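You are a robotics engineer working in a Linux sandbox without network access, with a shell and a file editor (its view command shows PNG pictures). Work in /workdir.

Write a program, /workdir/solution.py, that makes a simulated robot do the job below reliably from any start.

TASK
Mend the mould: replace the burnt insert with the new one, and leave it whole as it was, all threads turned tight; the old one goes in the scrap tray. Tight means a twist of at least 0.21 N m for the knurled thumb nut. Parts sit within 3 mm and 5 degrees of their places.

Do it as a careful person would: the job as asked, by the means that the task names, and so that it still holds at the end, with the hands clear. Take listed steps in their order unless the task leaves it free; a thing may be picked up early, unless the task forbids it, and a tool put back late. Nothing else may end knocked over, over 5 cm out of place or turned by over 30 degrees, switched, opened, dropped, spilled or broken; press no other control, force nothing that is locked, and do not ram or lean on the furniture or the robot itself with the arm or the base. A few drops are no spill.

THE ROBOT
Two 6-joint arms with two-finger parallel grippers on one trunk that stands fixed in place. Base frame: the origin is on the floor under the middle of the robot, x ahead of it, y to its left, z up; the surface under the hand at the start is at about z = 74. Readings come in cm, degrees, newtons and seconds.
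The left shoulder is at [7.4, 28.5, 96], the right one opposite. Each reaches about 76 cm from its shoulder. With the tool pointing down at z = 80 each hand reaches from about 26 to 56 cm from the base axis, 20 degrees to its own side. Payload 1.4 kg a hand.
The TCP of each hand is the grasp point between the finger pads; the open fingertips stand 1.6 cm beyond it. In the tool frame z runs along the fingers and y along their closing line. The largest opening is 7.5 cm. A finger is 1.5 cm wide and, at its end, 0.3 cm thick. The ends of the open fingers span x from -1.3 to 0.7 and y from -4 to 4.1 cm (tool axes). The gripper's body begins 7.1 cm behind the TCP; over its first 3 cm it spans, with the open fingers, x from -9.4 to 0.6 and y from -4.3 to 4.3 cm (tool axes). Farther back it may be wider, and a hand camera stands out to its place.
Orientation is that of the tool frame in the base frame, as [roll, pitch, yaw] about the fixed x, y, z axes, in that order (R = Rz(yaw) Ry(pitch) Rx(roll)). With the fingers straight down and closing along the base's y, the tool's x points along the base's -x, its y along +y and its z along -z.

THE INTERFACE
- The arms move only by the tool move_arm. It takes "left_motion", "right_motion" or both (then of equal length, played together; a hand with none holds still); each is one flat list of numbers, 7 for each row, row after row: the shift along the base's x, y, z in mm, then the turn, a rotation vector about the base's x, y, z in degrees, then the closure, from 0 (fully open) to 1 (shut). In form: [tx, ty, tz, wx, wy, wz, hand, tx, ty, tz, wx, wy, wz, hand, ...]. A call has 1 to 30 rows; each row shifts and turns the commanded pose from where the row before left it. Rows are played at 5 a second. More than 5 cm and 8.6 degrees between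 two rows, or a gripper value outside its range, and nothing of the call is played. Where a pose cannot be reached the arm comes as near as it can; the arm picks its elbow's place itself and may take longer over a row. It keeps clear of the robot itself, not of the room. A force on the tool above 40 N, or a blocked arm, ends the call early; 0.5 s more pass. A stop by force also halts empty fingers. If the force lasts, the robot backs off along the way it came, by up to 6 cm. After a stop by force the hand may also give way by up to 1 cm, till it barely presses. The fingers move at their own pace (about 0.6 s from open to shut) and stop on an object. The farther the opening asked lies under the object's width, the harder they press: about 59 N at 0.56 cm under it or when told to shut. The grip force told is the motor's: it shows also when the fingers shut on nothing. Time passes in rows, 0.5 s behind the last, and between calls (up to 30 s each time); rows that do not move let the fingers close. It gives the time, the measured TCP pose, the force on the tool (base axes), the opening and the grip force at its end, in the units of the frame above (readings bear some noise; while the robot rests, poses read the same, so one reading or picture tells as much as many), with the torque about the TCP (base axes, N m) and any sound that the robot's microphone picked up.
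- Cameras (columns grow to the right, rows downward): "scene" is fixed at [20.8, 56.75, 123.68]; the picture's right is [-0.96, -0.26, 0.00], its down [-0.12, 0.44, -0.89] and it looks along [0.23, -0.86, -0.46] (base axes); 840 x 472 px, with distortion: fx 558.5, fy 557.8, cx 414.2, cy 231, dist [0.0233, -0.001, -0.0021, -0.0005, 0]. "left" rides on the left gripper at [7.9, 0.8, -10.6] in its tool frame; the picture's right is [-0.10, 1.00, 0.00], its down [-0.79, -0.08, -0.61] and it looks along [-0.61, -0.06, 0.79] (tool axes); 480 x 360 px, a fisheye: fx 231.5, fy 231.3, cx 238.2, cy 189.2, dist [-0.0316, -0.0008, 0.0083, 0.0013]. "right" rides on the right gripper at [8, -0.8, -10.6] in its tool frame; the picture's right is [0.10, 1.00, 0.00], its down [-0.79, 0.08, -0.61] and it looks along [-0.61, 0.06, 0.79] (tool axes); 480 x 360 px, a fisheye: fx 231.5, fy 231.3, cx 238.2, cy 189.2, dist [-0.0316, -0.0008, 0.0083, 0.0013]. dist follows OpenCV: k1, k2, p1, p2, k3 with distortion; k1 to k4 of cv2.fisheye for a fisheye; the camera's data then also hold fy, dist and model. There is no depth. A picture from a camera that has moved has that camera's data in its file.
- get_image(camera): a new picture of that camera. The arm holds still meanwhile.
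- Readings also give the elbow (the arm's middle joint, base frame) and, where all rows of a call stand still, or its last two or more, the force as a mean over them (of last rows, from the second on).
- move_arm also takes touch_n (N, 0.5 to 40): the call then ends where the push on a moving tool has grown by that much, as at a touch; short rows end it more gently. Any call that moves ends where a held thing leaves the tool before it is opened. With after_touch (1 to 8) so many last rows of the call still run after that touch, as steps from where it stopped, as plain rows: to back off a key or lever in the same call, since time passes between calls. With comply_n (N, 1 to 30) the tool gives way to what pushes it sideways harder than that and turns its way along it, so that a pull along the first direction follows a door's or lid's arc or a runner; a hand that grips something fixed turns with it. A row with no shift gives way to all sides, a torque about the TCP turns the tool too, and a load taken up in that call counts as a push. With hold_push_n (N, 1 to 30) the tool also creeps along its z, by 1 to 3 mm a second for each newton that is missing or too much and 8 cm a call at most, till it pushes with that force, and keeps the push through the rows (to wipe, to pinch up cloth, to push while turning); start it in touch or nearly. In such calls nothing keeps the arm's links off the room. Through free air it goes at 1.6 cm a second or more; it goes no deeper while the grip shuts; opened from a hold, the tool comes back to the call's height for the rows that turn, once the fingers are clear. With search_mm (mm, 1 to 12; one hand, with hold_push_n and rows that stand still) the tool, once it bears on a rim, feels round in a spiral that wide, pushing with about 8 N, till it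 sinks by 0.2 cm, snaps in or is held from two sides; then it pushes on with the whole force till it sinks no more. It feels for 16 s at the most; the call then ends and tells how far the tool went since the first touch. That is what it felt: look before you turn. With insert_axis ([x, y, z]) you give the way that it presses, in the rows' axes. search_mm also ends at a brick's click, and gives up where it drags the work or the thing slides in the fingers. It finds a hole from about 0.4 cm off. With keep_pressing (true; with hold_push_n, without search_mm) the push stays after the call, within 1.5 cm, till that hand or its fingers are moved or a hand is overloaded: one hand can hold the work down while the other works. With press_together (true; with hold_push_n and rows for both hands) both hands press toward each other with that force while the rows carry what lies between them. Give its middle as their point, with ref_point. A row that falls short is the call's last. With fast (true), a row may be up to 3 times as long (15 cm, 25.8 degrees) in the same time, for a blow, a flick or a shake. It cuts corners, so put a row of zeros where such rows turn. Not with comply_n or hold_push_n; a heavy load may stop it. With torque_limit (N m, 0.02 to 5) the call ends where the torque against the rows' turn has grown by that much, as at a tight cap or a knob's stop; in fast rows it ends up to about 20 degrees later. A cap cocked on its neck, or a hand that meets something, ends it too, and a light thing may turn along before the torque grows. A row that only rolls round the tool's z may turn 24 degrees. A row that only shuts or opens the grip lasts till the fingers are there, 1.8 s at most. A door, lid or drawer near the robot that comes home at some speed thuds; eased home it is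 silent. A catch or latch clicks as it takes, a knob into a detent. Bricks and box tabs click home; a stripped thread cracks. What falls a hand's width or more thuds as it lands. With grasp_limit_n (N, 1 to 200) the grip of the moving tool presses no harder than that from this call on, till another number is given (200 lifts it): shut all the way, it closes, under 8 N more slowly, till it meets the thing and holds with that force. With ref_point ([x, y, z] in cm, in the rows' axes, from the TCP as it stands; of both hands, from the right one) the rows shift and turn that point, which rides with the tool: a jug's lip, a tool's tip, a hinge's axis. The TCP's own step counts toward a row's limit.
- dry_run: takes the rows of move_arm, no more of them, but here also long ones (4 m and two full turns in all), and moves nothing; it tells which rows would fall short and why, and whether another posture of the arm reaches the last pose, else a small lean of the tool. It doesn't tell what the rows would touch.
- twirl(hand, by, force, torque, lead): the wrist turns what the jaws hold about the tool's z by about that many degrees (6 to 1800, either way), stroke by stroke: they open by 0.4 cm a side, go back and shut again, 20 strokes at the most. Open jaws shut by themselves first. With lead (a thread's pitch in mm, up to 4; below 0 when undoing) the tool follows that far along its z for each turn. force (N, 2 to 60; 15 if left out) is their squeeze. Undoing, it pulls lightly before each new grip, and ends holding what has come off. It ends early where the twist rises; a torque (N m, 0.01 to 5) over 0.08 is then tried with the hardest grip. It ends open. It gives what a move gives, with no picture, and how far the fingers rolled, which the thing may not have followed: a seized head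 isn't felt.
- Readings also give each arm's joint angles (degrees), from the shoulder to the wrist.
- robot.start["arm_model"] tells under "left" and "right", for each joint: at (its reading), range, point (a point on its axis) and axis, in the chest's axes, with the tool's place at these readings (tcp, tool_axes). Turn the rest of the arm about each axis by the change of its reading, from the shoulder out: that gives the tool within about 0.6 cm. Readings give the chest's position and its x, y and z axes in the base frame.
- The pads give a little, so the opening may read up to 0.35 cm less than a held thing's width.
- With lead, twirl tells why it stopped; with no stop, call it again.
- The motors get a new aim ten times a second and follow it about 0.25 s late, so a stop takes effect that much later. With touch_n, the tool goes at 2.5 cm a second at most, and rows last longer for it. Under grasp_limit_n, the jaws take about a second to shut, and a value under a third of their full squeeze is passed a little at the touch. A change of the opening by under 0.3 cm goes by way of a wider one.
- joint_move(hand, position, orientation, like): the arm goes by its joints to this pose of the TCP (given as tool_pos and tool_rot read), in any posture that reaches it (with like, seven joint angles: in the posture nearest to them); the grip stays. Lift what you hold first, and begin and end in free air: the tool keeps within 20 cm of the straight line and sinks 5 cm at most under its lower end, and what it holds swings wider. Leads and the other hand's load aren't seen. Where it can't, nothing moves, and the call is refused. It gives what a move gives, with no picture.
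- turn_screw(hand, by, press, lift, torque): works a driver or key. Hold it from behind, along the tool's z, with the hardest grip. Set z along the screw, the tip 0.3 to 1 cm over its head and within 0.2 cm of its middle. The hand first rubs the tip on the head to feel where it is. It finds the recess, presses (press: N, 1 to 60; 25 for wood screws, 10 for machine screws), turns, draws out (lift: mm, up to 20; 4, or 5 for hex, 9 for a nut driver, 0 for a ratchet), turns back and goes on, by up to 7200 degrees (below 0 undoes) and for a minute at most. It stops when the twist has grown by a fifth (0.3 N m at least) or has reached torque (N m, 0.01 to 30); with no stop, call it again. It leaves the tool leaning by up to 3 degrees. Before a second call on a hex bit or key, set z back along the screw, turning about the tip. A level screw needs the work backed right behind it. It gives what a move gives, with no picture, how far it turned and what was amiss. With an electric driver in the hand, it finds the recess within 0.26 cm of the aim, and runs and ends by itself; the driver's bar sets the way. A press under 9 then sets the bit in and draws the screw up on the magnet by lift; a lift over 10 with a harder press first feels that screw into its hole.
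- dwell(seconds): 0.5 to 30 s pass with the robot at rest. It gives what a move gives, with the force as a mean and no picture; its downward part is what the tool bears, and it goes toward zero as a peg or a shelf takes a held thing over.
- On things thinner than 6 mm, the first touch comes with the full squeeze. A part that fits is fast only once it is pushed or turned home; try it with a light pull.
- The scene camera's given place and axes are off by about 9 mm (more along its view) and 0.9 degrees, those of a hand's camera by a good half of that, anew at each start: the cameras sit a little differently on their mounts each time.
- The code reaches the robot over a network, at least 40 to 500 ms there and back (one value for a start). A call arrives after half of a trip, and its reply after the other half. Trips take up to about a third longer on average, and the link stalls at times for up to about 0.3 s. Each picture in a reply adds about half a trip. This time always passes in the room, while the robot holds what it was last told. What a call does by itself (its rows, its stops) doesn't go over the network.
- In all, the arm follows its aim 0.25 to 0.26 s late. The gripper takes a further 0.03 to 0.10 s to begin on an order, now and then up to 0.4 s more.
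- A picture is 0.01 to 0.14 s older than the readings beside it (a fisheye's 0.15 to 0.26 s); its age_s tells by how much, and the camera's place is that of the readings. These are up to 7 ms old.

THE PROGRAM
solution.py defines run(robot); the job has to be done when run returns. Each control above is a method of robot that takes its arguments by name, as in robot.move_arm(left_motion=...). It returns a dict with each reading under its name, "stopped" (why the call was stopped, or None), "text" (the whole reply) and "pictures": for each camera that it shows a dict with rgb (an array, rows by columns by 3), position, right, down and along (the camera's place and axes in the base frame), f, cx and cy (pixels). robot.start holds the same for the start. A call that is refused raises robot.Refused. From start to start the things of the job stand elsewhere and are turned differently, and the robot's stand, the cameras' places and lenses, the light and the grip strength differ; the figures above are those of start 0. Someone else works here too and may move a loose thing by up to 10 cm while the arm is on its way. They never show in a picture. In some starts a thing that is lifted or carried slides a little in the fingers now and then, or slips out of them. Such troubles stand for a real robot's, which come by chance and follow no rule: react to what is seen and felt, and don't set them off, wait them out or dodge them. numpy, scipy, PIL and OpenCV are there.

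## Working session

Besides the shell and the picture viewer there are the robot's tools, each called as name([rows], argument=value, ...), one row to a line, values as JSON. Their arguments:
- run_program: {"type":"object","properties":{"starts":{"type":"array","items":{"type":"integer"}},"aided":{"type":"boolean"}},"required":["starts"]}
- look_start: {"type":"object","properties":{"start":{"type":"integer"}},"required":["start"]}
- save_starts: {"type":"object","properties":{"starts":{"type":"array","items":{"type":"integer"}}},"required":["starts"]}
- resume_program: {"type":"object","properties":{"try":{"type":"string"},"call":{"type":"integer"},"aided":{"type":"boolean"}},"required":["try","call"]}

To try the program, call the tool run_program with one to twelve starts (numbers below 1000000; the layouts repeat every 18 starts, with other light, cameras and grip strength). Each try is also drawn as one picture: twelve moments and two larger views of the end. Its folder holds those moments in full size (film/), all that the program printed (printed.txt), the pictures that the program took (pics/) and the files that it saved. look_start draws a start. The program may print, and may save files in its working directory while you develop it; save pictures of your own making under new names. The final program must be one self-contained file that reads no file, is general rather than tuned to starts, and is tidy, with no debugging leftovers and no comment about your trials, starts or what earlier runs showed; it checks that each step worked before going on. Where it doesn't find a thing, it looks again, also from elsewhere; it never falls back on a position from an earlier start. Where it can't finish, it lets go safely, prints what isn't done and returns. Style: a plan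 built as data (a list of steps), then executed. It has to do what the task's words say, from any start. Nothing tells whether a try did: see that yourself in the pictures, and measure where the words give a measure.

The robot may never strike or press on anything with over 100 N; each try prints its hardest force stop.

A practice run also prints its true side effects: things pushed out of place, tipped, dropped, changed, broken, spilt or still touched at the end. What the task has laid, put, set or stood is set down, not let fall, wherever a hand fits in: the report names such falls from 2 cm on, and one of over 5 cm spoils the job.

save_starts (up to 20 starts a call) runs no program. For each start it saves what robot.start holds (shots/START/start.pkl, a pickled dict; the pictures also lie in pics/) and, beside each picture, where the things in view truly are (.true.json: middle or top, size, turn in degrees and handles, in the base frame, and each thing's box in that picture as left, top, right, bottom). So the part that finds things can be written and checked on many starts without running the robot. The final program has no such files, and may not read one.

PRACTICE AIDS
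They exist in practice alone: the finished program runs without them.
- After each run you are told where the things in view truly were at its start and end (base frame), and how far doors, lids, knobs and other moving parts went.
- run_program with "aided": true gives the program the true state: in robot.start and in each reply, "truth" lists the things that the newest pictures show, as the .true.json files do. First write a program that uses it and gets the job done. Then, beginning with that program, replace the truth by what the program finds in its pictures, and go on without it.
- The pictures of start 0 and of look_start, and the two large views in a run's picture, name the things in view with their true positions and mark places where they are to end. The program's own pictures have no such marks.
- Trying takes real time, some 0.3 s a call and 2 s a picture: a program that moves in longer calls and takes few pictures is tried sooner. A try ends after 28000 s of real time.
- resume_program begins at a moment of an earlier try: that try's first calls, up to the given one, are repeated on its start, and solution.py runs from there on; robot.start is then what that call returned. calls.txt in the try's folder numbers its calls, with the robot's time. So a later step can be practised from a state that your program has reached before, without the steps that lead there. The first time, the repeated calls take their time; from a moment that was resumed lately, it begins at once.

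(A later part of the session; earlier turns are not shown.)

```bash
cd /workdir; cut -c1-230 runs/009_start0/trace.txt | head -75
```

```text
   0.0 c0 STEP 0 find the mould, the new insert and the tray
   9.1 c7 calibrate -> True [  7.42  -0.92 -10.32]
  14.7 c13 calibrate -> True [  7.85   0.33 -10.44]
  20.4 c17 locate -> True  scrap tray:0.71/51 [scrap tray true [39.9, 7.4, 75.5] yaw -72.0 tilt 0 est-true [-0.08  0.08 -0.16] lean 0.3]
  20.4 c17 locate -> False  new insert:0.00/0 
  20.4 c17 look r [45.97 -9.93 96.33] yaw 20 tilt 7 0.93/577 [ 0.   -0.    0.13 -1.91 -0.81 -0.01]  2.7s
  25.1 c19 locate -> True  new insert:0.93/67 new insert:0.00/0 [new insert true [39.8, -40.1, 76.0] yaw 35.0 tilt 0 est-true [-0.02  0.02 -0.01] lean 0.1]
  25.1 c19 look r [34.25 -7.98 95.87] yaw 15 tilt -5 0.94/466 [ 0.2   0.02 -0.1  -0.21 -0.34  0.08]  0.5s
  28.3 c21 look r [ 28.24 -29.54  95.69] yaw 0 tilt -12 0.94/265 [ 0.11  0.29 -0.18  0.61 -0.23  0.22]  0.1s
  30.9 c23 look r [ 41.82 -43.79  96.18] yaw 0 tilt 0 0.95/556 [-0.21  0.08 -0.05  0.19  0.25  0.07]  0.2s
  33.4 c25 look r [ 51.71 -27.92  96.26] yaw -0 tilt 15 0.86/536 [-0.21 -0.04  0.17 -0.03  0.18 -0.15]  0.2s
  40.2 c29 look l [46.   10.01 96.78] yaw -19 tilt 9 0.93/555 [-0.26 -0.06  0.2   0.72 -2.28  0.81]  0.2s
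  42.3 c31 look l [34.65  7.88 95.71] yaw -15 tilt -5 0.90/284 [ 0.29 -0.15 -0.11 -0.07 -0.31 -0.05]  0.1s
  45.2 c33 look l [28.55 30.44 95.81] yaw 0 tilt -11 0.93/494 [ 0.55  0.34  0.02 -0.03 -0.47 -0.21]  0.2s
  47.9 c35 look l [41.64 44.29 95.85] yaw 0 tilt -0 0.93/201 [-0.15  0.09 -0.05 -0.02  0.11 -0.07]  0.2s
  50.6 c37 look l [51.72 27.93 96.09] yaw -0 tilt 15 0.95/247 [-0.12  0.06  0.02 -0.18  0.18 -0.01]  0.2s
  50.6 c37 STEP 1 take off the right nut
  50.6 c37 swing_for -> right tilt 10 -100..100
  58.9 c41 look r [ 47.3  -29.96  85.65] yaw 100 tilt 10 0.85/326 [-0.19 -0.05  0.12 -0.36  0.16 -0.01]  0.1s
  63.0 c43 look r [ 47.08 -29.26  85.59] yaw 1 tilt 10 0.95/498 [-0.22  0.15  0.01  0.01  0.14  0.08]  0.1s
  67.0 c45 look r [ 47.43 -29.14  85.59] yaw -99 tilt 10 0.89/237 [-0.19  0.12  0.03  0.36 -0.14  0.05]  0.1s
  67.0 c46 look r [ 47.43 -29.14  85.6 ] yaw -99 tilt 10 0.88/236 [-0.    0.    0.01  0.03 -0.    0.02]  0.2s
  67.0 c46 measure_rise -> None  right nut:0.00/0 [right nut true [47.5, -29.8, 80.1] yaw -90.0 tilt 0 est-true [0.   0.   0.03] lean 0.0]
  67.0 c46 TROUBLE the right nut is not on its stud
  67.0 c46 recover 
  74.9 c50 locate -> False  right nut:0.00/0 right nut:0.00/0 
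  74.9 c50 look r [ 46.18 -10.18  96.31] yaw 19 tilt 6 0.93/509 [ 0.03 -0.05  0.02 -0.08  0.06 -0.15]  0.2s
  77.0 c52 locate -> False  right nut:0.00/0 right nut:0.00/0 
  77.0 c52 look r [34.21 -8.36 95.93] yaw 15 tilt -5 0.92/402 [ 0.09 -0.03 -0.09  0.22 -0.09 -0.03]  0.3s
  80.1 c54 look r [ 28.35 -29.6   96.02] yaw -0 tilt -12 0.91/202 [ 0.    0.02  0.03 -0.08  0.04 -0.09]  0.2s
  82.7 c56 look r [ 42.08 -43.63  96.04] yaw -0 tilt 0 0.92/476 [ 0.06  0.02  0.02 -0.03 -0.04  0.08]  0.2s
  85.2 c58 look r [ 52.   -27.73  96.24] yaw -0 tilt 15 0.87/483 [-0.04  0.11 -0.03 -0.03  0.1   0.09]  0.2s
  91.8 c61   !! ['left hand out of reach, approached as far as the arm can: row 11 (row 11: joint 4 at its end (1 is at the shoulder); short by 1.7 cm and 1.0 degrees)']
  91.8 c62 locate -> True  right nut:0.80/43 [right nut true [47.5, -29.8, 80.1] yaw -90.0 tilt 0 est-true [ 2.15 -9.18 -5.04] lean 0.1]
  91.8 c62 look l [44.87 11.13 96.21] yaw -19 tilt 6 0.93/500 [-0.03  0.04  0.06 -0.03 -0.1   0.03]  0.2s
  91.8 c62 STEP 2 take off the left nut
  91.8 c62 swing_for -> right tilt 10 -68..132
 101.4 c66 look r [47.77 -4.37 85.72] yaw 131 tilt 10 0.93/272 [-0.09 -0.14 -0.1  -0.06  0.13 -0.44]  0.1s
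 105.2 c68 look r [46.98 -3.89 85.07] yaw 33 tilt 10 0.91/278 [-0.11  0.16 -0.11 -0.09 -0.12  0.4 ]  0.1s
 109.3 c70 look r [47.12 -3.53 85.26] yaw -67 tilt 10 0.91/318 [-0.13  0.04 -0.04 -0.07 -0.15  0.35]  0.1s
 109.3 c71 look r [47.13 -3.53 85.26] yaw -67 tilt 10 0.89/312 [ 0.    0.   -0.   -0.02  0.01 -0.  ]  0.1s
 109.3 c71 measure_rise -> [ 0.02 -0.04 -0.01 -0.64 -0.42 -0.  ]  left nut:0.97/58 [left nut true [47.5, -4.2, 80.1] yaw -90.0 tilt 0 est-true [0.   0.   0.03] lean 0.0]
 109.3 c71 approach left nut
 111.8 c74   look r [47.19 -3.52 84.9 ] yaw -68 tilt 10 0.88/306 [-0.03  0.03  0.02 -0.14  0.12 -0.04]  0.1s
 120.4 c77   settle -> miss [-0.16 -0.1  -0.27 -0.19  0.52 -0.03] lead [-0.15 -0.14  0.05  0.24  0.42 -0.08]
 120.4 c78   look r [47.45 -3.75 84.78] yaw -68 tilt 10 0.88/306 [ 0.06 -0.05 -0.01  0.02 -0.11 -0.03]  0.1s
 126.2 c80   settle -> miss [-0.02  0.08 -0.07  0.04 -0.24  0.03] lead [-0.05  0.07  0.15  0.4  -0.18  0.01]
 126.2 c81   look r [47.27 -3.91 84.56] yaw -68 tilt 10 0.88/306 [ 0.03 -0.05 -0.04  0.01  0.14 -0.  ]  0.2s
 130.3 c82 approach -> miss [ 0.05  0.02  0.11 -0.06 -0.18  0.22]
 131.9 c83 clasp -> w 2.8 57.8N [left nut true [47.5, -4.2, 80.1] yaw -90.0 tilt 0 est-true [0.   0.   0.01] lean 0.0]
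 136.9 c84 play -> lag [ 0.05  0.09  1.48  0.27 -0.98  0.41] yaw 132 z 81.34 F [-2.1 -1.5 -4.9] T -0.07 w 2.79
 141.7 c85 play -> lag [ 0.17 -0.09  0.18  0.15 -0.44 -0.18] yaw -68 z 81.46 F [-0.7 -0.1  0.4] T -0.01 w 3.86
 142.7 c86 clasp -> w 2.81 49.7N [left nut true [47.5, -4.2, 80.2] yaw 111.0 tilt 0 est-true [ 0.    0.   -0.02] lean 0.0]
 147.7 c87 play -> lag [-0.08  0.27  1.38  0.68 -0.09  0.5 ] yaw 132 z 81.51 F [ 0.1 -0.8 -7.4] T 0.09 w 2.81
 152.5 c88 play -> lag [ 0.23 -0.06  0.1   0.24 -0.4  -0.08] yaw -68 z 81.61 F [-0.8 -1.   0.6] T 0.02 w 3.91
 154.0 c89 clasp -> w 2.72 58.0N [left nut true [47.5, -4.2, 80.3] yaw -51.0 tilt 0 est-true [ 0.    0.   -0.05] lean 0.0]
 159.0 c90 play -> lag [-0.1   0.27  1.33  0.58 -0.57  0.54] yaw 132 z 81.63 F [-1.7 -1.1 -4.1] T -0.09 w 2.71
 163.8 c91 play -> lag [-0.01 -0.08 -0.16 -0.07  0.12 -0.16] yaw -68 z 81.94 F [-0.8 -1.4  0.7] T 0.00 w 3.95
 163.8 c92 look r [47.14 -3.56 81.85] yaw -68 tilt 10 0.91/255 [-0.04  0.07  0.01  0.03 -0.06  0.04]  0.1s
 163.8 c92 measure_rise -> [ 0.02 -0.04  0.18 -0.53 -0.55 -0.  ]  left nut:0.90/54 [left nut true [47.5, -4.2, 80.4] yaw 148.0 tilt 0 est-true [ 0.    0.   -0.08] lean 0.0]
 165.6 c93 clasp -> w 2.81 58.5N [left nut true [47.5, -4.2, 80.4] yaw 148.0 tilt 0 est-true [ 0.    0.   -0.09] lean 0.0]
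 170.6 c94 play -> lag [-0.08  0.23  1.01  0.33 -0.14  0.54] yaw 132 z 82.01 F [-1.3 -0.5 -4.3] T 0.05 w 2.8
 175.4 c95 play -> lag [ 0.11 -0.03  0.02  0.13 -0.38 -0.32] yaw -68 z 81.81 F [-1.  -0.2 -0.3] T -0.04 w 3.84
 176.4 c96 clasp -> w 2.82 47.8N [left nut true [47.5, -4.2, 80.4] yaw -12.0 tilt 0 est-true [ 0.    0.   -0.03] lean 0.0]
 181.4 c97 play -> lag [ 0.02  0.22  1.24  0.04 -0.27  0.66] yaw 131 z 81.85 F [-2.7 -1.7 -6.5] T -0.06 w 2.82
 186.2 c98 play -> lag [ 0.24 -0.11  0.09  0.18 -0.25 -0.23] yaw -68 z 81.81 F [-3.9 -2.3 -0.7] T 0.01 w 3.9
 187.2 c99 clasp -> w 2.71 58.2N [left nut true [47.5, -4.2, 80.5] yaw -173.0 tilt 0 est-true [ 0.    0.   -0.06] lean 0.0]
 192.2 c100 play -> lag [ 0.01  0.15  1.15  0.09 -0.62  0.6 ] yaw 131 z 82.01 F [ 0.4  0.7 -5.5] T -0.01 w 2.71
 197.0 c101 play -> lag [ 0.05 -0.17 -0.09 -0.02 -0.01 -0.37] yaw -68 z 82.06 F [ 2.6  1.5 -1. ] T -0.01 w 3.91
 197.0 c102 look r [47.1  -3.7  81.87] yaw -68 tilt 10 0.90/254 [-0.03 -0.15 -0.1  -0.09  0.24 -0.02]  0.1s
 197.0 c102 measure_rise -> [0.01 0.   0.4  1.72 0.33 0.01]  left nut:0.90/54 [left nut true [47.5, -4.2, 80.6] yaw 26.0 tilt 0 est-true [ 0.    0.   -0.09] lean 0.0]
 198.8 c103 clasp -> w 2.8 58.4N [left nut true [47.5, -4.2, 80.6] yaw 26.0 tilt 0 est-true [ 0.    0.   -0.08] lean 0.0]
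 203.8 c104 play -> lag [-0.09  0.16  1.15  0.28 -0.86  0.53] yaw 132 z 82.09 F [-0.4 -0.3 -2.7] T -0.03 w 2.8
 208.6 c105 play -> lag [ 0.06 -0.06 -0.15 -0.08  0.12 -0.21] yaw -68 z 82.30 F [-1.9 -1.6 -0.1] T -0.02 w 3.89
 209.5 c106 clasp -> w 2.79 48.0N [left nut true [47.5, -4.2, 80.6] yaw -135.0 tilt 0 est-true [ 0.    0.   -0.01] lean 0.0]
```

```bash
cd /workdir; ls dev dev/src runs; wc -l dev/src/*.py
```

```text
dev:
__pycache__
build.py
cfg.json
f1.py
f2.py
f3.py
fing.pkl
g1.py
j1.py
k1.pkl
k1.py
k2.py
kin.py
lib0.py
m1.py
m2.py
sheet.py
sol.py
src
src_old
t1.py
t2.py
t3.py
vis0.py
x1.py
x2.py
x3.py
x4.py
x5.py
x_common.py
x_dev.py

dev/src:
10_geometry.py
20_vision.py
30_shapes.py
40_arm.py
50_scene.py
60_moves.py
70_job.py

runs:
002_start0
003_start0
003_start1
003_start11
003_start13
003_start2
003_start3
003_start6
003_start7
003_start8
003_start9
004_start0
005_start0
006_start0
007_start0
008_start0
008_start1
009_start0
009_start3
009_start7
  107 dev/src/10_geometry.py
  235 dev/src/20_vision.py
  154 dev/src/30_shapes.py
  229 dev/src/40_arm.py
  254 dev/src/50_scene.py
  301 dev/src/60_moves.py
  219 dev/src/70_job.py
 1499 total
```

```bash
cd /workdir/dev; cat src/00*.py src/10*.py src/20*.py src/30*.py
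```

```text
"""Mend the strap mould: change its burnt insert for the spare and close it up again.

The cameras on the hands find the parts by their colours and outlines. The mould, which is fixed,
serves as the reference that corrects the arms' readings. Units are cm, degrees and N m.
"""
import itertools
from collections import namedtuple

import cv2
import numpy as np
from scipy.spatial.transform import Rotation

# ---------------------------------------------------------------- geometry
# A pose is a 4 x 4 matrix, a step is a shift and a rotation vector. Most helpers take stacks.

RAD = np.pi / 180


def rot(vector):
    vector = np.asarray(vector, float)
    return Rotation.from_rotvec(vector.reshape(-1, 3), degrees=True).as_matrix().reshape(vector.shape + (3,))


def rotvec(matrix):
    return Rotation.from_matrix(matrix.reshape(-1, 3, 3)).as_rotvec(degrees=True).reshape(matrix.shape[:-1])


def flipped(matrix):
    return np.swapaxes(matrix, -1, -2)


def pose(place=(0, 0, 0), axes=np.eye(3)):
    place = np.asarray(place, float)
    result = np.zeros(np.broadcast_shapes(place.shape[:-1], axes.shape[:-2]) + (4, 4))
    result[..., :3, :3], result[..., :3, 3], result[..., 3, 3] = axes, place, 1
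    return result


def shift(x=0.0, y=0.0, z=0.0):
    return pose(np.stack(np.broadcast_arrays(x, y, z), -1))


def turn(axis, degrees):
    return pose(axes=rot(np.multiply.outer(degrees, np.eye(3)[axis])))


def spin(degrees):
    return turn(2, degrees)


def inverse(frame):
    axes = flipped(frame[..., :3, :3])
    return pose(-(axes @ frame[..., :3, 3:])[..., 0], axes)


def apply(frame, points):
    moved_points = np.atleast_2d(points) @ flipped(frame[..., :3, :3]) + frame[..., None, :3, 3]
    return moved_points if np.ndim(points) > 1 else moved_points[..., 0, :]


def nudged(frame, step):
    """The frame shifted by step[:3] and turned about its own origin by step[3:], in outer axes."""
    step = np.asarray(step, float)
    return pose(frame[..., :3, 3] + step[..., :3], rot(step[..., 3:]) @ frame[..., :3, :3])


def gap(frame, goal):
    """The step that takes frame to goal."""
    return np.concatenate([goal[..., :3, 3] - frame[..., :3, 3],
                           rotvec(goal[..., :3, :3] @ flipped(frame[..., :3, :3]))], -1)


def heading(frame):
    """The direction of a frame, by its y axis."""
    return np.degrees(np.arctan2(-frame[..., 0, 1], frame[..., 1, 1]))


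def lean(frame):
    return np.degrees(np.arccos(np.clip(frame[..., 2, 2], -1, 1)))


def wrap(degrees):
    return (degrees + 180) % 360 - 180


def norm(vector):
    return np.linalg.norm(vector, axis=-1)


def grid(*axes):
    return np.array(list(itertools.product(*axes)), float)


def span(half, step):
    count = int(round(half / step))
    return np.arange(-count, count + 1) * step


def combined(first, second):
    """Every pose of the first stack times every pose of the second."""
    return (np.reshape(first, (-1, 1, 4, 4)) @ np.reshape(second, (1, -1, 4, 4))).reshape(-1, 4, 4)


def hand_down(yaw=0.0, tilt=0.0):
    """Tool pose with the fingers down, the camera behind them as seen along yaw, and the
    wrist leaning towards the camera by tilt."""
    return spin(yaw) @ turn(1, -np.asarray(tilt, float)) @ np.diag([-1.0, 1.0, -1.0, 1.0])
# ---------------------------------------------------------------- pictures and edge fitting


def line(start, end, count, margin=0.1):
    """Edge samples, one row each: a point and the edge's direction."""
    start, end = np.array(start, float), np.array(end, float)
    share = np.linspace(margin, 1 - margin, count)[:, None] if count > 1 else 0.5
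    points = np.atleast_2d(start + (end - start) * share)
    return np.c_[points, np.tile((end - start) / norm(end - start), (count, 1))]


def circle(centre, radius, count):
    angle = np.arange(count) * 2 * np.pi / count
    cos, sin, zero = np.cos(angle), np.sin(angle), np.zeros(count)
    return np.c_[np.c_[cos, sin, zero] * radius + centre, -sin, cos, zero]


def rectangle(x0, x1, y0, y1, z, along_x, along_y):
    corners = [(x0, y0, z), (x1, y0, z), (x1, y1, z), (x0, y1, z)]
    counts = (along_x, along_y) * 2
    return np.vstack([line(corners[i], corners[(i + 1) % 4], counts[i]) for i in range(4)])


def moved(frame, edges):
    return np.concatenate([apply(frame, edges[:, :3]), edges[:, 3:6] @ flipped(frame[..., :3, :3])], -1)


def behind(points, eye, boxes):
    """Which points are hidden from the eye by boxes (x0, x1, y0, y1, z0, z1)."""
    boxes = np.array(boxes, float)
    way = eye - points
    way = np.where(np.abs(way) < 1e-9, 1e-9, way)[:, None]
    low = (boxes[None, :, 0::2] + 0.03 - points[:, None]) / way
    high = (boxes[None, :, 1::2] - 0.03 - points[:, None]) / way
    enter, leave = np.minimum(low, high).max(2), np.maximum(low, high).min(2)
    return ((enter < leave) & (leave > 0) & (enter < 1)).any(1)


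def widened(mask, margin):
    """A mask grown by margin pixels, or shrunk if that is below 0."""
    disc = cv2.getStructuringElement(cv2.MORPH_ELLIPSE, (2 * abs(margin) + 1,) * 2)
    return (cv2.dilate if margin > 0 else cv2.erode)(mask.astype(np.uint8), disc) > 0


def colour_masks(rgb):
    """Which pixels show which material, judged against the colour of the table top."""
    red, green, blue = np.moveaxis(np.log(cv2.GaussianBlur(rgb, (0, 0), 0.8) + 4), -1, 0)
    tones = np.array([red - green, blue - green, green])
    tan = (tones[0] > 0.05) & (tones[0] < 0.45) & (tones[1] < -0.1) & (tones[1] > -0.5) & (green > 4.2)
    usual = np.median(tones[:, tan], 1) if tan.sum() > 2000 else np.array([0.17, -0.23, 5.0])
    warm, cold, light = tones - usual[:, None, None]
    masks = {"table": (np.abs(warm) < 0.07) & (np.abs(cold) < 0.08) & (light > -0.8),
             "red": warm > 0.55, "blue": (cold > 0.45) & (warm < -0.25), "brass": (cold < -0.12) & (warm < 0.3)}
    plain = ~np.any(list(masks.values()), 0)
    return {**masks, "steel": plain & (light > -1.0) & (cold > 0.05), "soot": plain & (light < -0.45)}


class View:
    """One picture with its lens, its place in the world and the pixels that show the room."""

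    def __init__(self, picture):
        self.rgb = np.asarray(picture["rgb"]).astype(np.float32)
        u, _, vt = np.linalg.svd(np.c_[picture["right"], picture["down"], picture["along"]])
        self.eye = pose(picture["position"], u @ vt)
        self.focal = np.array([picture["f"], picture.get("fy", picture["f"])], float)
        self.centre = np.array([picture["cx"], picture["cy"]], float)
        self.lens = np.r_[picture.get("dist", []), np.zeros(5)][:5]
        self.fisheye = picture.get("model") == "fisheye"
        height, width = self.rgb.shape[:2]
        self.free = np.zeros((height, width), bool)
        self.free[3:-3, 3:-3] = True
        if self.fisheye:
            rows, columns = np.mgrid[:height, :width]
            radius = np.hypot(columns - self.centre[0], rows - self.centre[1])
            black = (self.rgb.max(2) < 6) & (radius > 0.85 * self.focal[0])
            rim = np.percentile(radius[black], 2) if black.sum() > 2000 else radius.max()
            self.free &= radius < rim - 6
        self.slopes, self.colours = {}, colour_masks(self.rgb)
        self.sure = self.hold_seen = False

    def project(self, points):
        """Pixels of points given in the camera's axes."""
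        x, y, z = np.moveaxis(points, -1, 0)
        k = self.lens
        if self.fisheye:
            radius = np.hypot(x, y) + 1e-9
            angle = np.arctan2(radius, z)
            a2 = np.minimum(angle * angle, 2.0)
            scale = angle * (1 + a2 * (k[0] + a2 * (k[1] + a2 * (k[2] + a2 * k[3])))) / radius
            flat = x * scale, y * scale
        else:
            x, y = x / np.maximum(z, 1e-3), y / np.maximum(z, 1e-3)
            r2 = np.minimum(x * x + y * y, 2.0)
            scale = 1 + r2 * (k[0] + r2 * (k[1] + r2 * k[4]))
            flat = (x * scale + 2 * k[2] * x * y + k[3] * (r2 + 2 * x * x),
                    y * scale + k[2] * (r2 + 2 * y * y) + 2 * k[3] * x * y)
        return np.stack(flat, -1) * self.focal + self.centre

    def pixels(self, points):
        return self.project(apply(inverse(self.eye), points))

    def on_level(self, at, z):
        """The points at height z that pixels show."""
        rays = np.c_[(at - self.centre) / self.focal, np.ones(len(at))]
        if self.fisheye:
            angle = norm(rays[:, :2]) + 1e-9
            angle_seen = angle.copy()
            for _ in range(5):
                angle = angle_seen / np.polyval([*self.lens[3::-1], 1], np.minimum(angle ** 2, 2.0))
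            rays = np.c_[rays[:, :2] * (np.sin(angle) / angle_seen)[:, None], np.cos(angle)]
        rays = rays @ self.eye[:3, :3].T
        return self.eye[:3, 3] + rays * ((z - self.eye[2, 3]) / np.minimum(rays[:, 2], -0.05))[:, None]

    def trace(self, edges):
        """Pixels and unit normals of edge samples given in the world."""
        at = self.pixels(edges[..., :3])
        along = self.pixels(edges[..., :3] + 0.01 * edges[..., 3:6]) - at
        along /= np.linalg.norm(along, axis=-1, keepdims=True) + 1e-12
        return at, np.stack([along[..., 1], -along[..., 0]], -1)

    def lookup(self, image, at):
        limit = np.array(image.shape[1::-1]) - 1
        whole = np.clip(np.round(at), 0, limit).astype(int)
        return image[whole[..., 1], whole[..., 0]]

    def shows(self, at):
        return self.lookup(self.free, at)

    def cover(self, pieces, margin=0):
        """The pixels of convex pieces, each given by world points."""
        mask = np.zeros(self.free.shape, np.uint8)
        for piece in pieces:
            cv2.fillConvexPoly(mask, cv2.convexHull(np.round(self.pixels(piece)).clip(-2000, 2000).astype(np.int32)), 1)
        return widened(mask, margin)

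    def slope(self, blur):
        if blur not in self.slopes:
            soft = cv2.GaussianBlur(np.sqrt(self.rgb + 16) * 20, (0, 0), blur)
            self.slopes[blur] = [cv2.Sobel(soft, -1, *order) * blur / 8 for order in ((1, 0), (0, 1))]
        return self.slopes[blur]

    def support(self, edges, blur, signed=False):
        """How well whole sets of edge samples (sets x samples x 6) lie on edges of the picture."""
        scores = []
        for part in np.array_split(edges, 1 + edges[..., 0].size // 200000):
            at, normal = self.trace(part)
            dx, dy = (self.lookup(image, at) for image in self.slope(blur))
            across = dx * normal[..., :1] + dy * normal[..., 1:]
            if signed:
                value = np.tanh(across.mean(-1) / 25)
            else:
                along = dx * normal[..., 1:] - dy * normal[..., :1]
                excess = np.linalg.norm(across, axis=-1) - np.linalg.norm(along, axis=-1)
                value = np.tanh(np.maximum(excess, 0) / 20)
            seen = self.shows(at)
            scores.append((value * seen).sum(-1) / (seen.sum(-1) + 0.15 * seen.shape[-1]))
        return np.concatenate(scores)

    def nearest_edges(self, at, normal, reach, signed=False):
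        """Distance along each normal to the picture's edge there, and that edge's strength."""
        steps = np.arange(-reach - 1, reach + 1.01, 0.5)
        along = np.c_[-normal[:, 1], normal[:, 0]]
        profile = 0
        for side in (-1, 0, 1):
            spots = (at[:, None] + steps[None, :, None] * normal[:, None] + side * along[:, None])
            profile = profile + cv2.remap(self.rgb, spots.astype(np.float32), None, cv2.INTER_CUBIC) / 3
        change = profile[:, 2:] - profile[:, :-2]
        change = change.mean(2) * 1.7 if signed else np.linalg.norm(change, axis=2)
        inner = change[:, 1:-1]
        peaks = (inner >= change[:, 2:]) & (inner > change[:, :-2]) & (inner > 0)
        merit = np.sqrt(np.abs(inner)) * peaks * np.exp(-(steps[2:-2] / reach) ** 2)
        best, rows = merit.argmax(1) + 1, np.arange(len(at))
        before, peak, after = (change[rows, best + k] for k in (-1, 0, 1))
        offset = steps[1:-1][best] + 0.25 * (before - after) / np.minimum(before - 2 * peak + after, -1e-6)
        return offset, peak * (merit.max(1) > 0)


class Fit:
    """A pose found in pictures: share is the part of the visible edge samples that agree with it."""

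    def __init__(self, frame, share=0.0, count=0, spread=None):
        self.pose, self.share, self.count = frame, share, count
        self.spread = np.eye(6) * 1e4 if spread is None else spread
        self.merit = count * (2 - 1 / share) if share else -np.inf


def fit_edges(sights, start, prior, sigma, reaches=(4, 3, 2, 1.5), signed=False):
    """Pose of a body that lays its edges on those of the pictures.

    sights lists (view, function of the body's pose that gives the visible edge samples in
    body axes); prior and sigma say where the pose is expected and how surely.
    """
    frame, stiff = start, np.diag(1 / np.array(sigma, float) ** 2)
    for reach in reaches:
        matches, visible = [], 0
        for view, edges_of in sights:
            edges = edges_of(frame)
            at, normal = view.trace(moved(frame, edges))
            seen = view.shows(at)
            if seen.any():
                offset, strength = view.nearest_edges(at[seen], normal[seen], reach, signed)
                found = strength > 6
                goal = at[seen] + offset[:, None] * normal[seen]
                matches.append((view, edges[seen][found, :3], goal[found], normal[seen][found]))
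                visible += seen.sum()
        if sum(len(match[1]) for match in matches) < 8:
            return Fit(start)

        def misses(trial):
            return np.concatenate([((view.pixels(apply(trial, points)) - goal) * normal).sum(1)
                                   for view, points, goal, normal in matches])

        for _ in range(3):
            miss = misses(frame)
            slopes = np.array([(misses(trial) - miss) / 1e-3 for trial in nudged(frame, np.eye(6) * 1e-3)]).T
            weight = 1 / (1 + (miss / (0.3 * reach)) ** 2) / 0.6 ** 2
            information = slopes.T @ (slopes * weight[:, None]) + stiff
            pull = stiff @ gap(frame, prior) - slopes.T @ (miss * weight)
            frame = nudged(frame, np.linalg.solve(information, pull))
    count = int((np.abs(misses(frame)) < 0.8).sum())
    return Fit(frame, count / visible, count, np.linalg.inv(information))


def best_poses(view, edges, poses, blur, keep, signed=False):
    """The few poses under which the edge samples get most support, unlike one another,
    each with that support."""
    placed = moved(poses, edges)
    support, chosen = view.support(placed, blur, signed), []
    for index in np.argsort(-support)[:60 * keep]:
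        at = view.pixels(placed[index, :, :3])
        if all(norm(at - other).mean() > 2.5 * blur for other, _ in chosen):
            chosen.append((at, index))
        if len(chosen) == keep:
            break
    return [(support[index], poses[index]) for _, index in chosen]
# ---------------------------------------------------------------- shapes of the parts and the hand
# Each part's origin lies in the middle of its underside, z up. The mould's y runs along its
# bar; an insert's x points from its body to its heel. Heights count from the table.

TABLE_Z, FULL_OPENING = 74.0, 7.5
SEAT_Z, BLOCK_Z, BAR_Z, NUT_Z, STUD_TIP_Z = 2.0, 4.0, 4.27, 5.07, 6.12
STUD_Y, POCKET_X, POCKET_Y = 12.8, 3.1, 7.5
NUT_RADIUS, NUT_HEIGHT, NUT_COLLAR = 1.42, 2.11, 0.76
PITCH, THREAD_LENGTH = 0.125, 0.76
PINCH = shift(0.15, 0, -0.85)


class Shape:
    """Edges that show in pictures and boxes that fill the body. A part that is handled also has
    its width between the jaws, the tool poses that grip it, and the turns that leave it alike."""

    def __init__(self, edges, boxes, width=None, grips=None, alike=(0,)):
        self.edges, self.boxes = np.vstack(edges), np.array(boxes, float)
        self.width, self.grips, self.alike = width, grips, spin(np.array(alike, float))
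        self.pieces = np.array([grid(x, y, box[4:]) for box in self.boxes
                                for x in self.cuts(*box[:2]) for y in self.cuts(*box[2:4])])
        self.points = np.unique(self.pieces.reshape(-1, 3), axis=0)
        self.middle = (self.points.min(0) + self.points.max(0)) / 2

    @staticmethod
    def cuts(low, high):
        marks = np.linspace(low, high, int(np.ceil((high - low) / 4)) + 1)
        return list(zip(marks, marks[1:]))

    def visible(self, frame, eye, others=()):
        """Edge samples that neither the body nor the other things hide from the eye."""
        edges = self.edges[~behind(self.edges[:, :3], apply(inverse(frame), eye), self.boxes)]
        for other in others:
            back = inverse(other.pose)
            edges = edges[~behind(apply(back @ frame, edges[:, :3]), apply(back, eye), other.shape.boxes)]
        return edges


def grips_round(centre, yaws, tilts, distance=0.0):
    """Tool poses that pinch a part at some distance from a centre, coming from many directions."""
    return shift(*centre) @ hand_down(*grid(yaws, tilts).T) @ shift(z=-distance) @ PINCH


def insert_shape(marks):
    edges = [rectangle(-2.3, 1.3, -1.61, 1.61, 4.0, 6, 6), line((2.3, -1.6, 2.27), (2.3, 1.6, 2.27), 5),
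             rectangle(-2.3, 2.3, -1.6, 1.6, 0.0, 4, 3)]
    for y in (-1.6, 1.6):
        edges += [line((1.3, y, 2.27), (2.3, y, 2.27), 2, 0.3), line((-2.3, y, 0), (-2.3, y, 4), 4, 0.15),
                  line((1.3, y, 2.27), (1.3, y, 4), 2, 0.3), line((2.3, y, 0), (2.3, y, 2.27), 2, 0.3)]
    if marks:
        edges += [circle((-1.19, 0, 4.0), 0.57, 10), rectangle(-0.21, 0.9, -1.19, 1.19, 4.0, 1, 4)]
    return Shape(edges, [(-2.3, 1.3, -1.6, 1.6, 0, 4.0), (1.2, 2.3, -1.6, 1.6, 0, 2.27)],
                 3.2, grips_round((-0.45, 0, 2.0), (0, 180), np.arange(-16, 45, 6), 1.2))


def mould_shape():
    edges = [rectangle(-7.4, 7.4, -15.18, 15.18, 1.95, 14, 28), rectangle(-5.89, 5.89, -11.2, 11.2, BLOCK_Z, 14, 22)]
    boxes = [(-7.4, 7.4, -15.18, 15.18, 0, 1.95), (-5.89, 5.89, -11.2, 11.2, 0, BLOCK_Z), (7.4, 9.6, -9, 9, 0, 1.7)]
    for end in (-1, 1):
        edges.append(line((-2, end * 14.77, BAR_Z), (2, end * 14.77, BAR_Z), 4))
        boxes += [(-2, 2, *sorted((end * 11.2, end * 14.77)), 0, BAR_Z),
                  (-0.4, 0.4, end * STUD_Y - 0.4, end * STUD_Y + 0.4, 0, STUD_TIP_Z)]
        for side in (-1, 1):
            edges += [circle((side * 5.8, end * 13.5, 2.56), 0.22, 6),
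                      line((side * 2, end * 11.2, BAR_Z), (side * 2, end * 14.77, BAR_Z), 4)]
    return Shape(edges, boxes)


def nut_shape():
    edges = [circle((0, 0, NUT_HEIGHT), NUT_RADIUS, 32), circle((0, 0, NUT_HEIGHT), 0.43, 12),
             circle((0, 0, NUT_COLLAR), NUT_RADIUS, 32)]
    head = [(-x, x, -y, y, NUT_COLLAR, NUT_HEIGHT) for x, y in ((1.36, 0.5), (1.03, 1.03), (0.5, 1.36))]
    return Shape(edges, head + [(-0.7, 0.7, -0.7, 0.7, 0, NUT_COLLAR)], 2.8,
                 grips_round((0, 0, NUT_HEIGHT - 0.65), [0], (10, 15, 20, 25, 30)), wrap(np.arange(0, 360, 15)))


def tray_shape():
    sides = [moved(spin(angle), line((-6, 6, z), (6, 6, z), 12, 0.14)) for angle in (0, 90, 180, 270) for z in (0.2, 3)]
    return Shape(sides, [(-6, 6, -6, 6, 0, 0.4), (-6, -5.7, -6, 6, 0, 3), (5.7, 6, -6, 6, 0, 3),
                         (-6, 6, -6, -5.7, 0, 3), (-6, 6, 5.7, 6, 0, 3)])


MOULD, NUT, TRAY = mould_shape(), nut_shape(), tray_shape()
INSERT, BURNT = insert_shape(True), insert_shape(False)
BAR = Shape([rectangle(-1.65, 1.65, -14.6, 14.6, 0.8, 5, 30), rectangle(-0.58, 0.58, -8.44, 8.44, 4.0, 4, 16),
             line((-0.58, -8.44, 0.8), (0.58, -8.44, 0.8), 3), line((-0.58, 8.44, 0.8), (0.58, 8.44, 0.8), 3)],
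            [(-1.65, 1.65, -14.6, 14.6, 0, 0.8), (-0.58, 0.58, -8.44, 8.44, 0, 4.0)],
            1.16, grips_round((0, 0, 2.95), (90, -90), (-4, 2, 8, 14, 20)), (0, 180))
POCKETS = [shift(side * POCKET_X, row * POCKET_Y, SEAT_Z) @ spin(0 if side < 0 else 180)
           for side in (-1, 1) for row in (-1, 0, 1)]
STAND = Shape([np.zeros((0, 6))], [(-10, 16, -46, 46, 0, 13)])

# Outlines of the right hand's shut fingers in tool axes: the side that the finger opens to,
# the corners, and the samples between them. The left hand is the mirror image.
FINGER_OUTLINES = [
    (-1, [(0.34, -2.52, -6.43), (0.61, -2.36, -5.01), (0.67, -0.72, -1.23), (0.60, -0.26, 1.53),
          (0.58, -0.02, 1.71), (-0.71, 0.06, 1.38), (-4.35, -0.15, -2.93)], [6, 10, 8, 1, 3, 14]),
    (1, [(-4.40, 0.17, -3.11), (-0.68, 0.01, 1.46), (0.59, 0.06, 1.60), (0.63, 0.30, 1.55),
         (0.65, 0.78, -1.17), (0.66, 2.53, -5.39), (0.62, 2.55, -5.90)], [14, 3, 1, 8, 10, 3]),
    (-1, [(0.66, 1.0, -6.36), (0.68, 3.2, -6.37)], [8]),
]
FINGER_PIECES = [
    [(0.65, 0, 1.6), (0.65, 0.3, 1.6), (-0.7, 0, 1.5), (-0.7, 0.3, 1.5),
     (0.65, 0, -1.2), (0.65, 0.78, -1.2), (-2.9, 0, -1.2), (-2.9, 0.4, -1.2)],
    [(0.65, 0, -1.2), (0.65, 0.78, -1.2), (-2.9, 0, -1.2), (0.65, 2.55, -5.2),
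     (-7.0, 0, -5.4), (0.65, 0, -7.2), (0.65, 2.55, -7.2), (-7.0, 2.55, -7.2)],
]


def finger_edges(side, width):
    edges = []
    for way, corners, counts in FINGER_OUTLINES:
        corners = np.array(corners) + (0, way * width / 2, 0)
        for start, end, count in zip(corners, corners[1:], counts):
            edges.append(line(start, end, count, 0.15 if count > 3 else 0.3))
    edges = np.vstack(edges if width > 7 else edges[:-1])
    return edges * (1, -1, 1, -1, 1, -1) if side == "left" else edges


def gripper_pieces(side, width):
    """Convex pieces, as points in tool axes, that cover what the hand's camera sees of the hand."""
    mirror = (1, -1 if side == "left" else 1, 1)
    pieces = [(np.array(piece) + (0, width / 2, 0)) * (1, way, 1) for piece in FINGER_PIECES for way in (-1, 1)]
    pieces.append(grid((0.7, -1), np.linspace(-2.5, 3.7, 5) - width / 2, (-6.35, -8)))
    pieces += [grid((0.7, -4), (y, y + 2.2), (-7.5, -12)) for y in (-4.4, -2.2, 0, 2.2)]
    return [piece * mirror for piece in pieces]


def hand_points(width):
    """Points in tool axes that cover the fingers, the gripper's body and the camera."""
    near = [(0.65, 0.3, 1.6), (0.65, 0.8, -1.2), (0.65, 2.5, -5.3)]
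    far = [(0.65, 0.3, 1.6), (-0.7, 0.3, 1.5), (-4.4, 0.5, -3.0), (-9.4, 0.5, -5.6)]
    finger = np.vstack([np.linspace(a, b, 6) for edge in (near, far) for a, b in zip(edge, edge[1:])])
    finger = np.vstack([finger + (0, width / 2, 0), finger[-18:-6] * (1, 0, 1) + (0, width / 2, 0)])
    body = grid(np.linspace(-9.4, 0.7, 5), np.linspace(-4.4, 4.4, 5), [-7.0])
    wrist = grid((-11, 0), (-4.5, 4.5), (-14, -21, -28))
    camera = grid((7.2, 9, 10.7), (-2.2, 0, 2.2), [-9.8])
    return np.vstack([finger, finger * (1, -1, 1), body, wrist, camera])


def find_camera_mount(side, shots):
    """The camera's pose in tool axes, from pictures (view, jaw opening) of the fingers.
    Each view comes with its eye at the nominal mount."""
    nominal = shots[0][0].eye
    for view, _ in shots:
        view.eye = np.eye(4)
    guess = inverse(nominal)
    steps = grid(*[span(1.2, 0.15)] * 3, [0], [0], [0])
    view, width = shots[0]
    start = best_poses(view, finger_edges(side, width), nudged(guess, steps), 1.5, 1, signed=True)[0][1]
    sights = [(view, lambda _, width=width: finger_edges(side, width)) for view, width in shots]
    fit = fit_edges(sights, start, guess, [0.5] * 3 + [0.35] * 3, signed=True)
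    fit.pose = inverse(fit.pose)
    return fitcat: 'src/00*.py': No such file or directory
```

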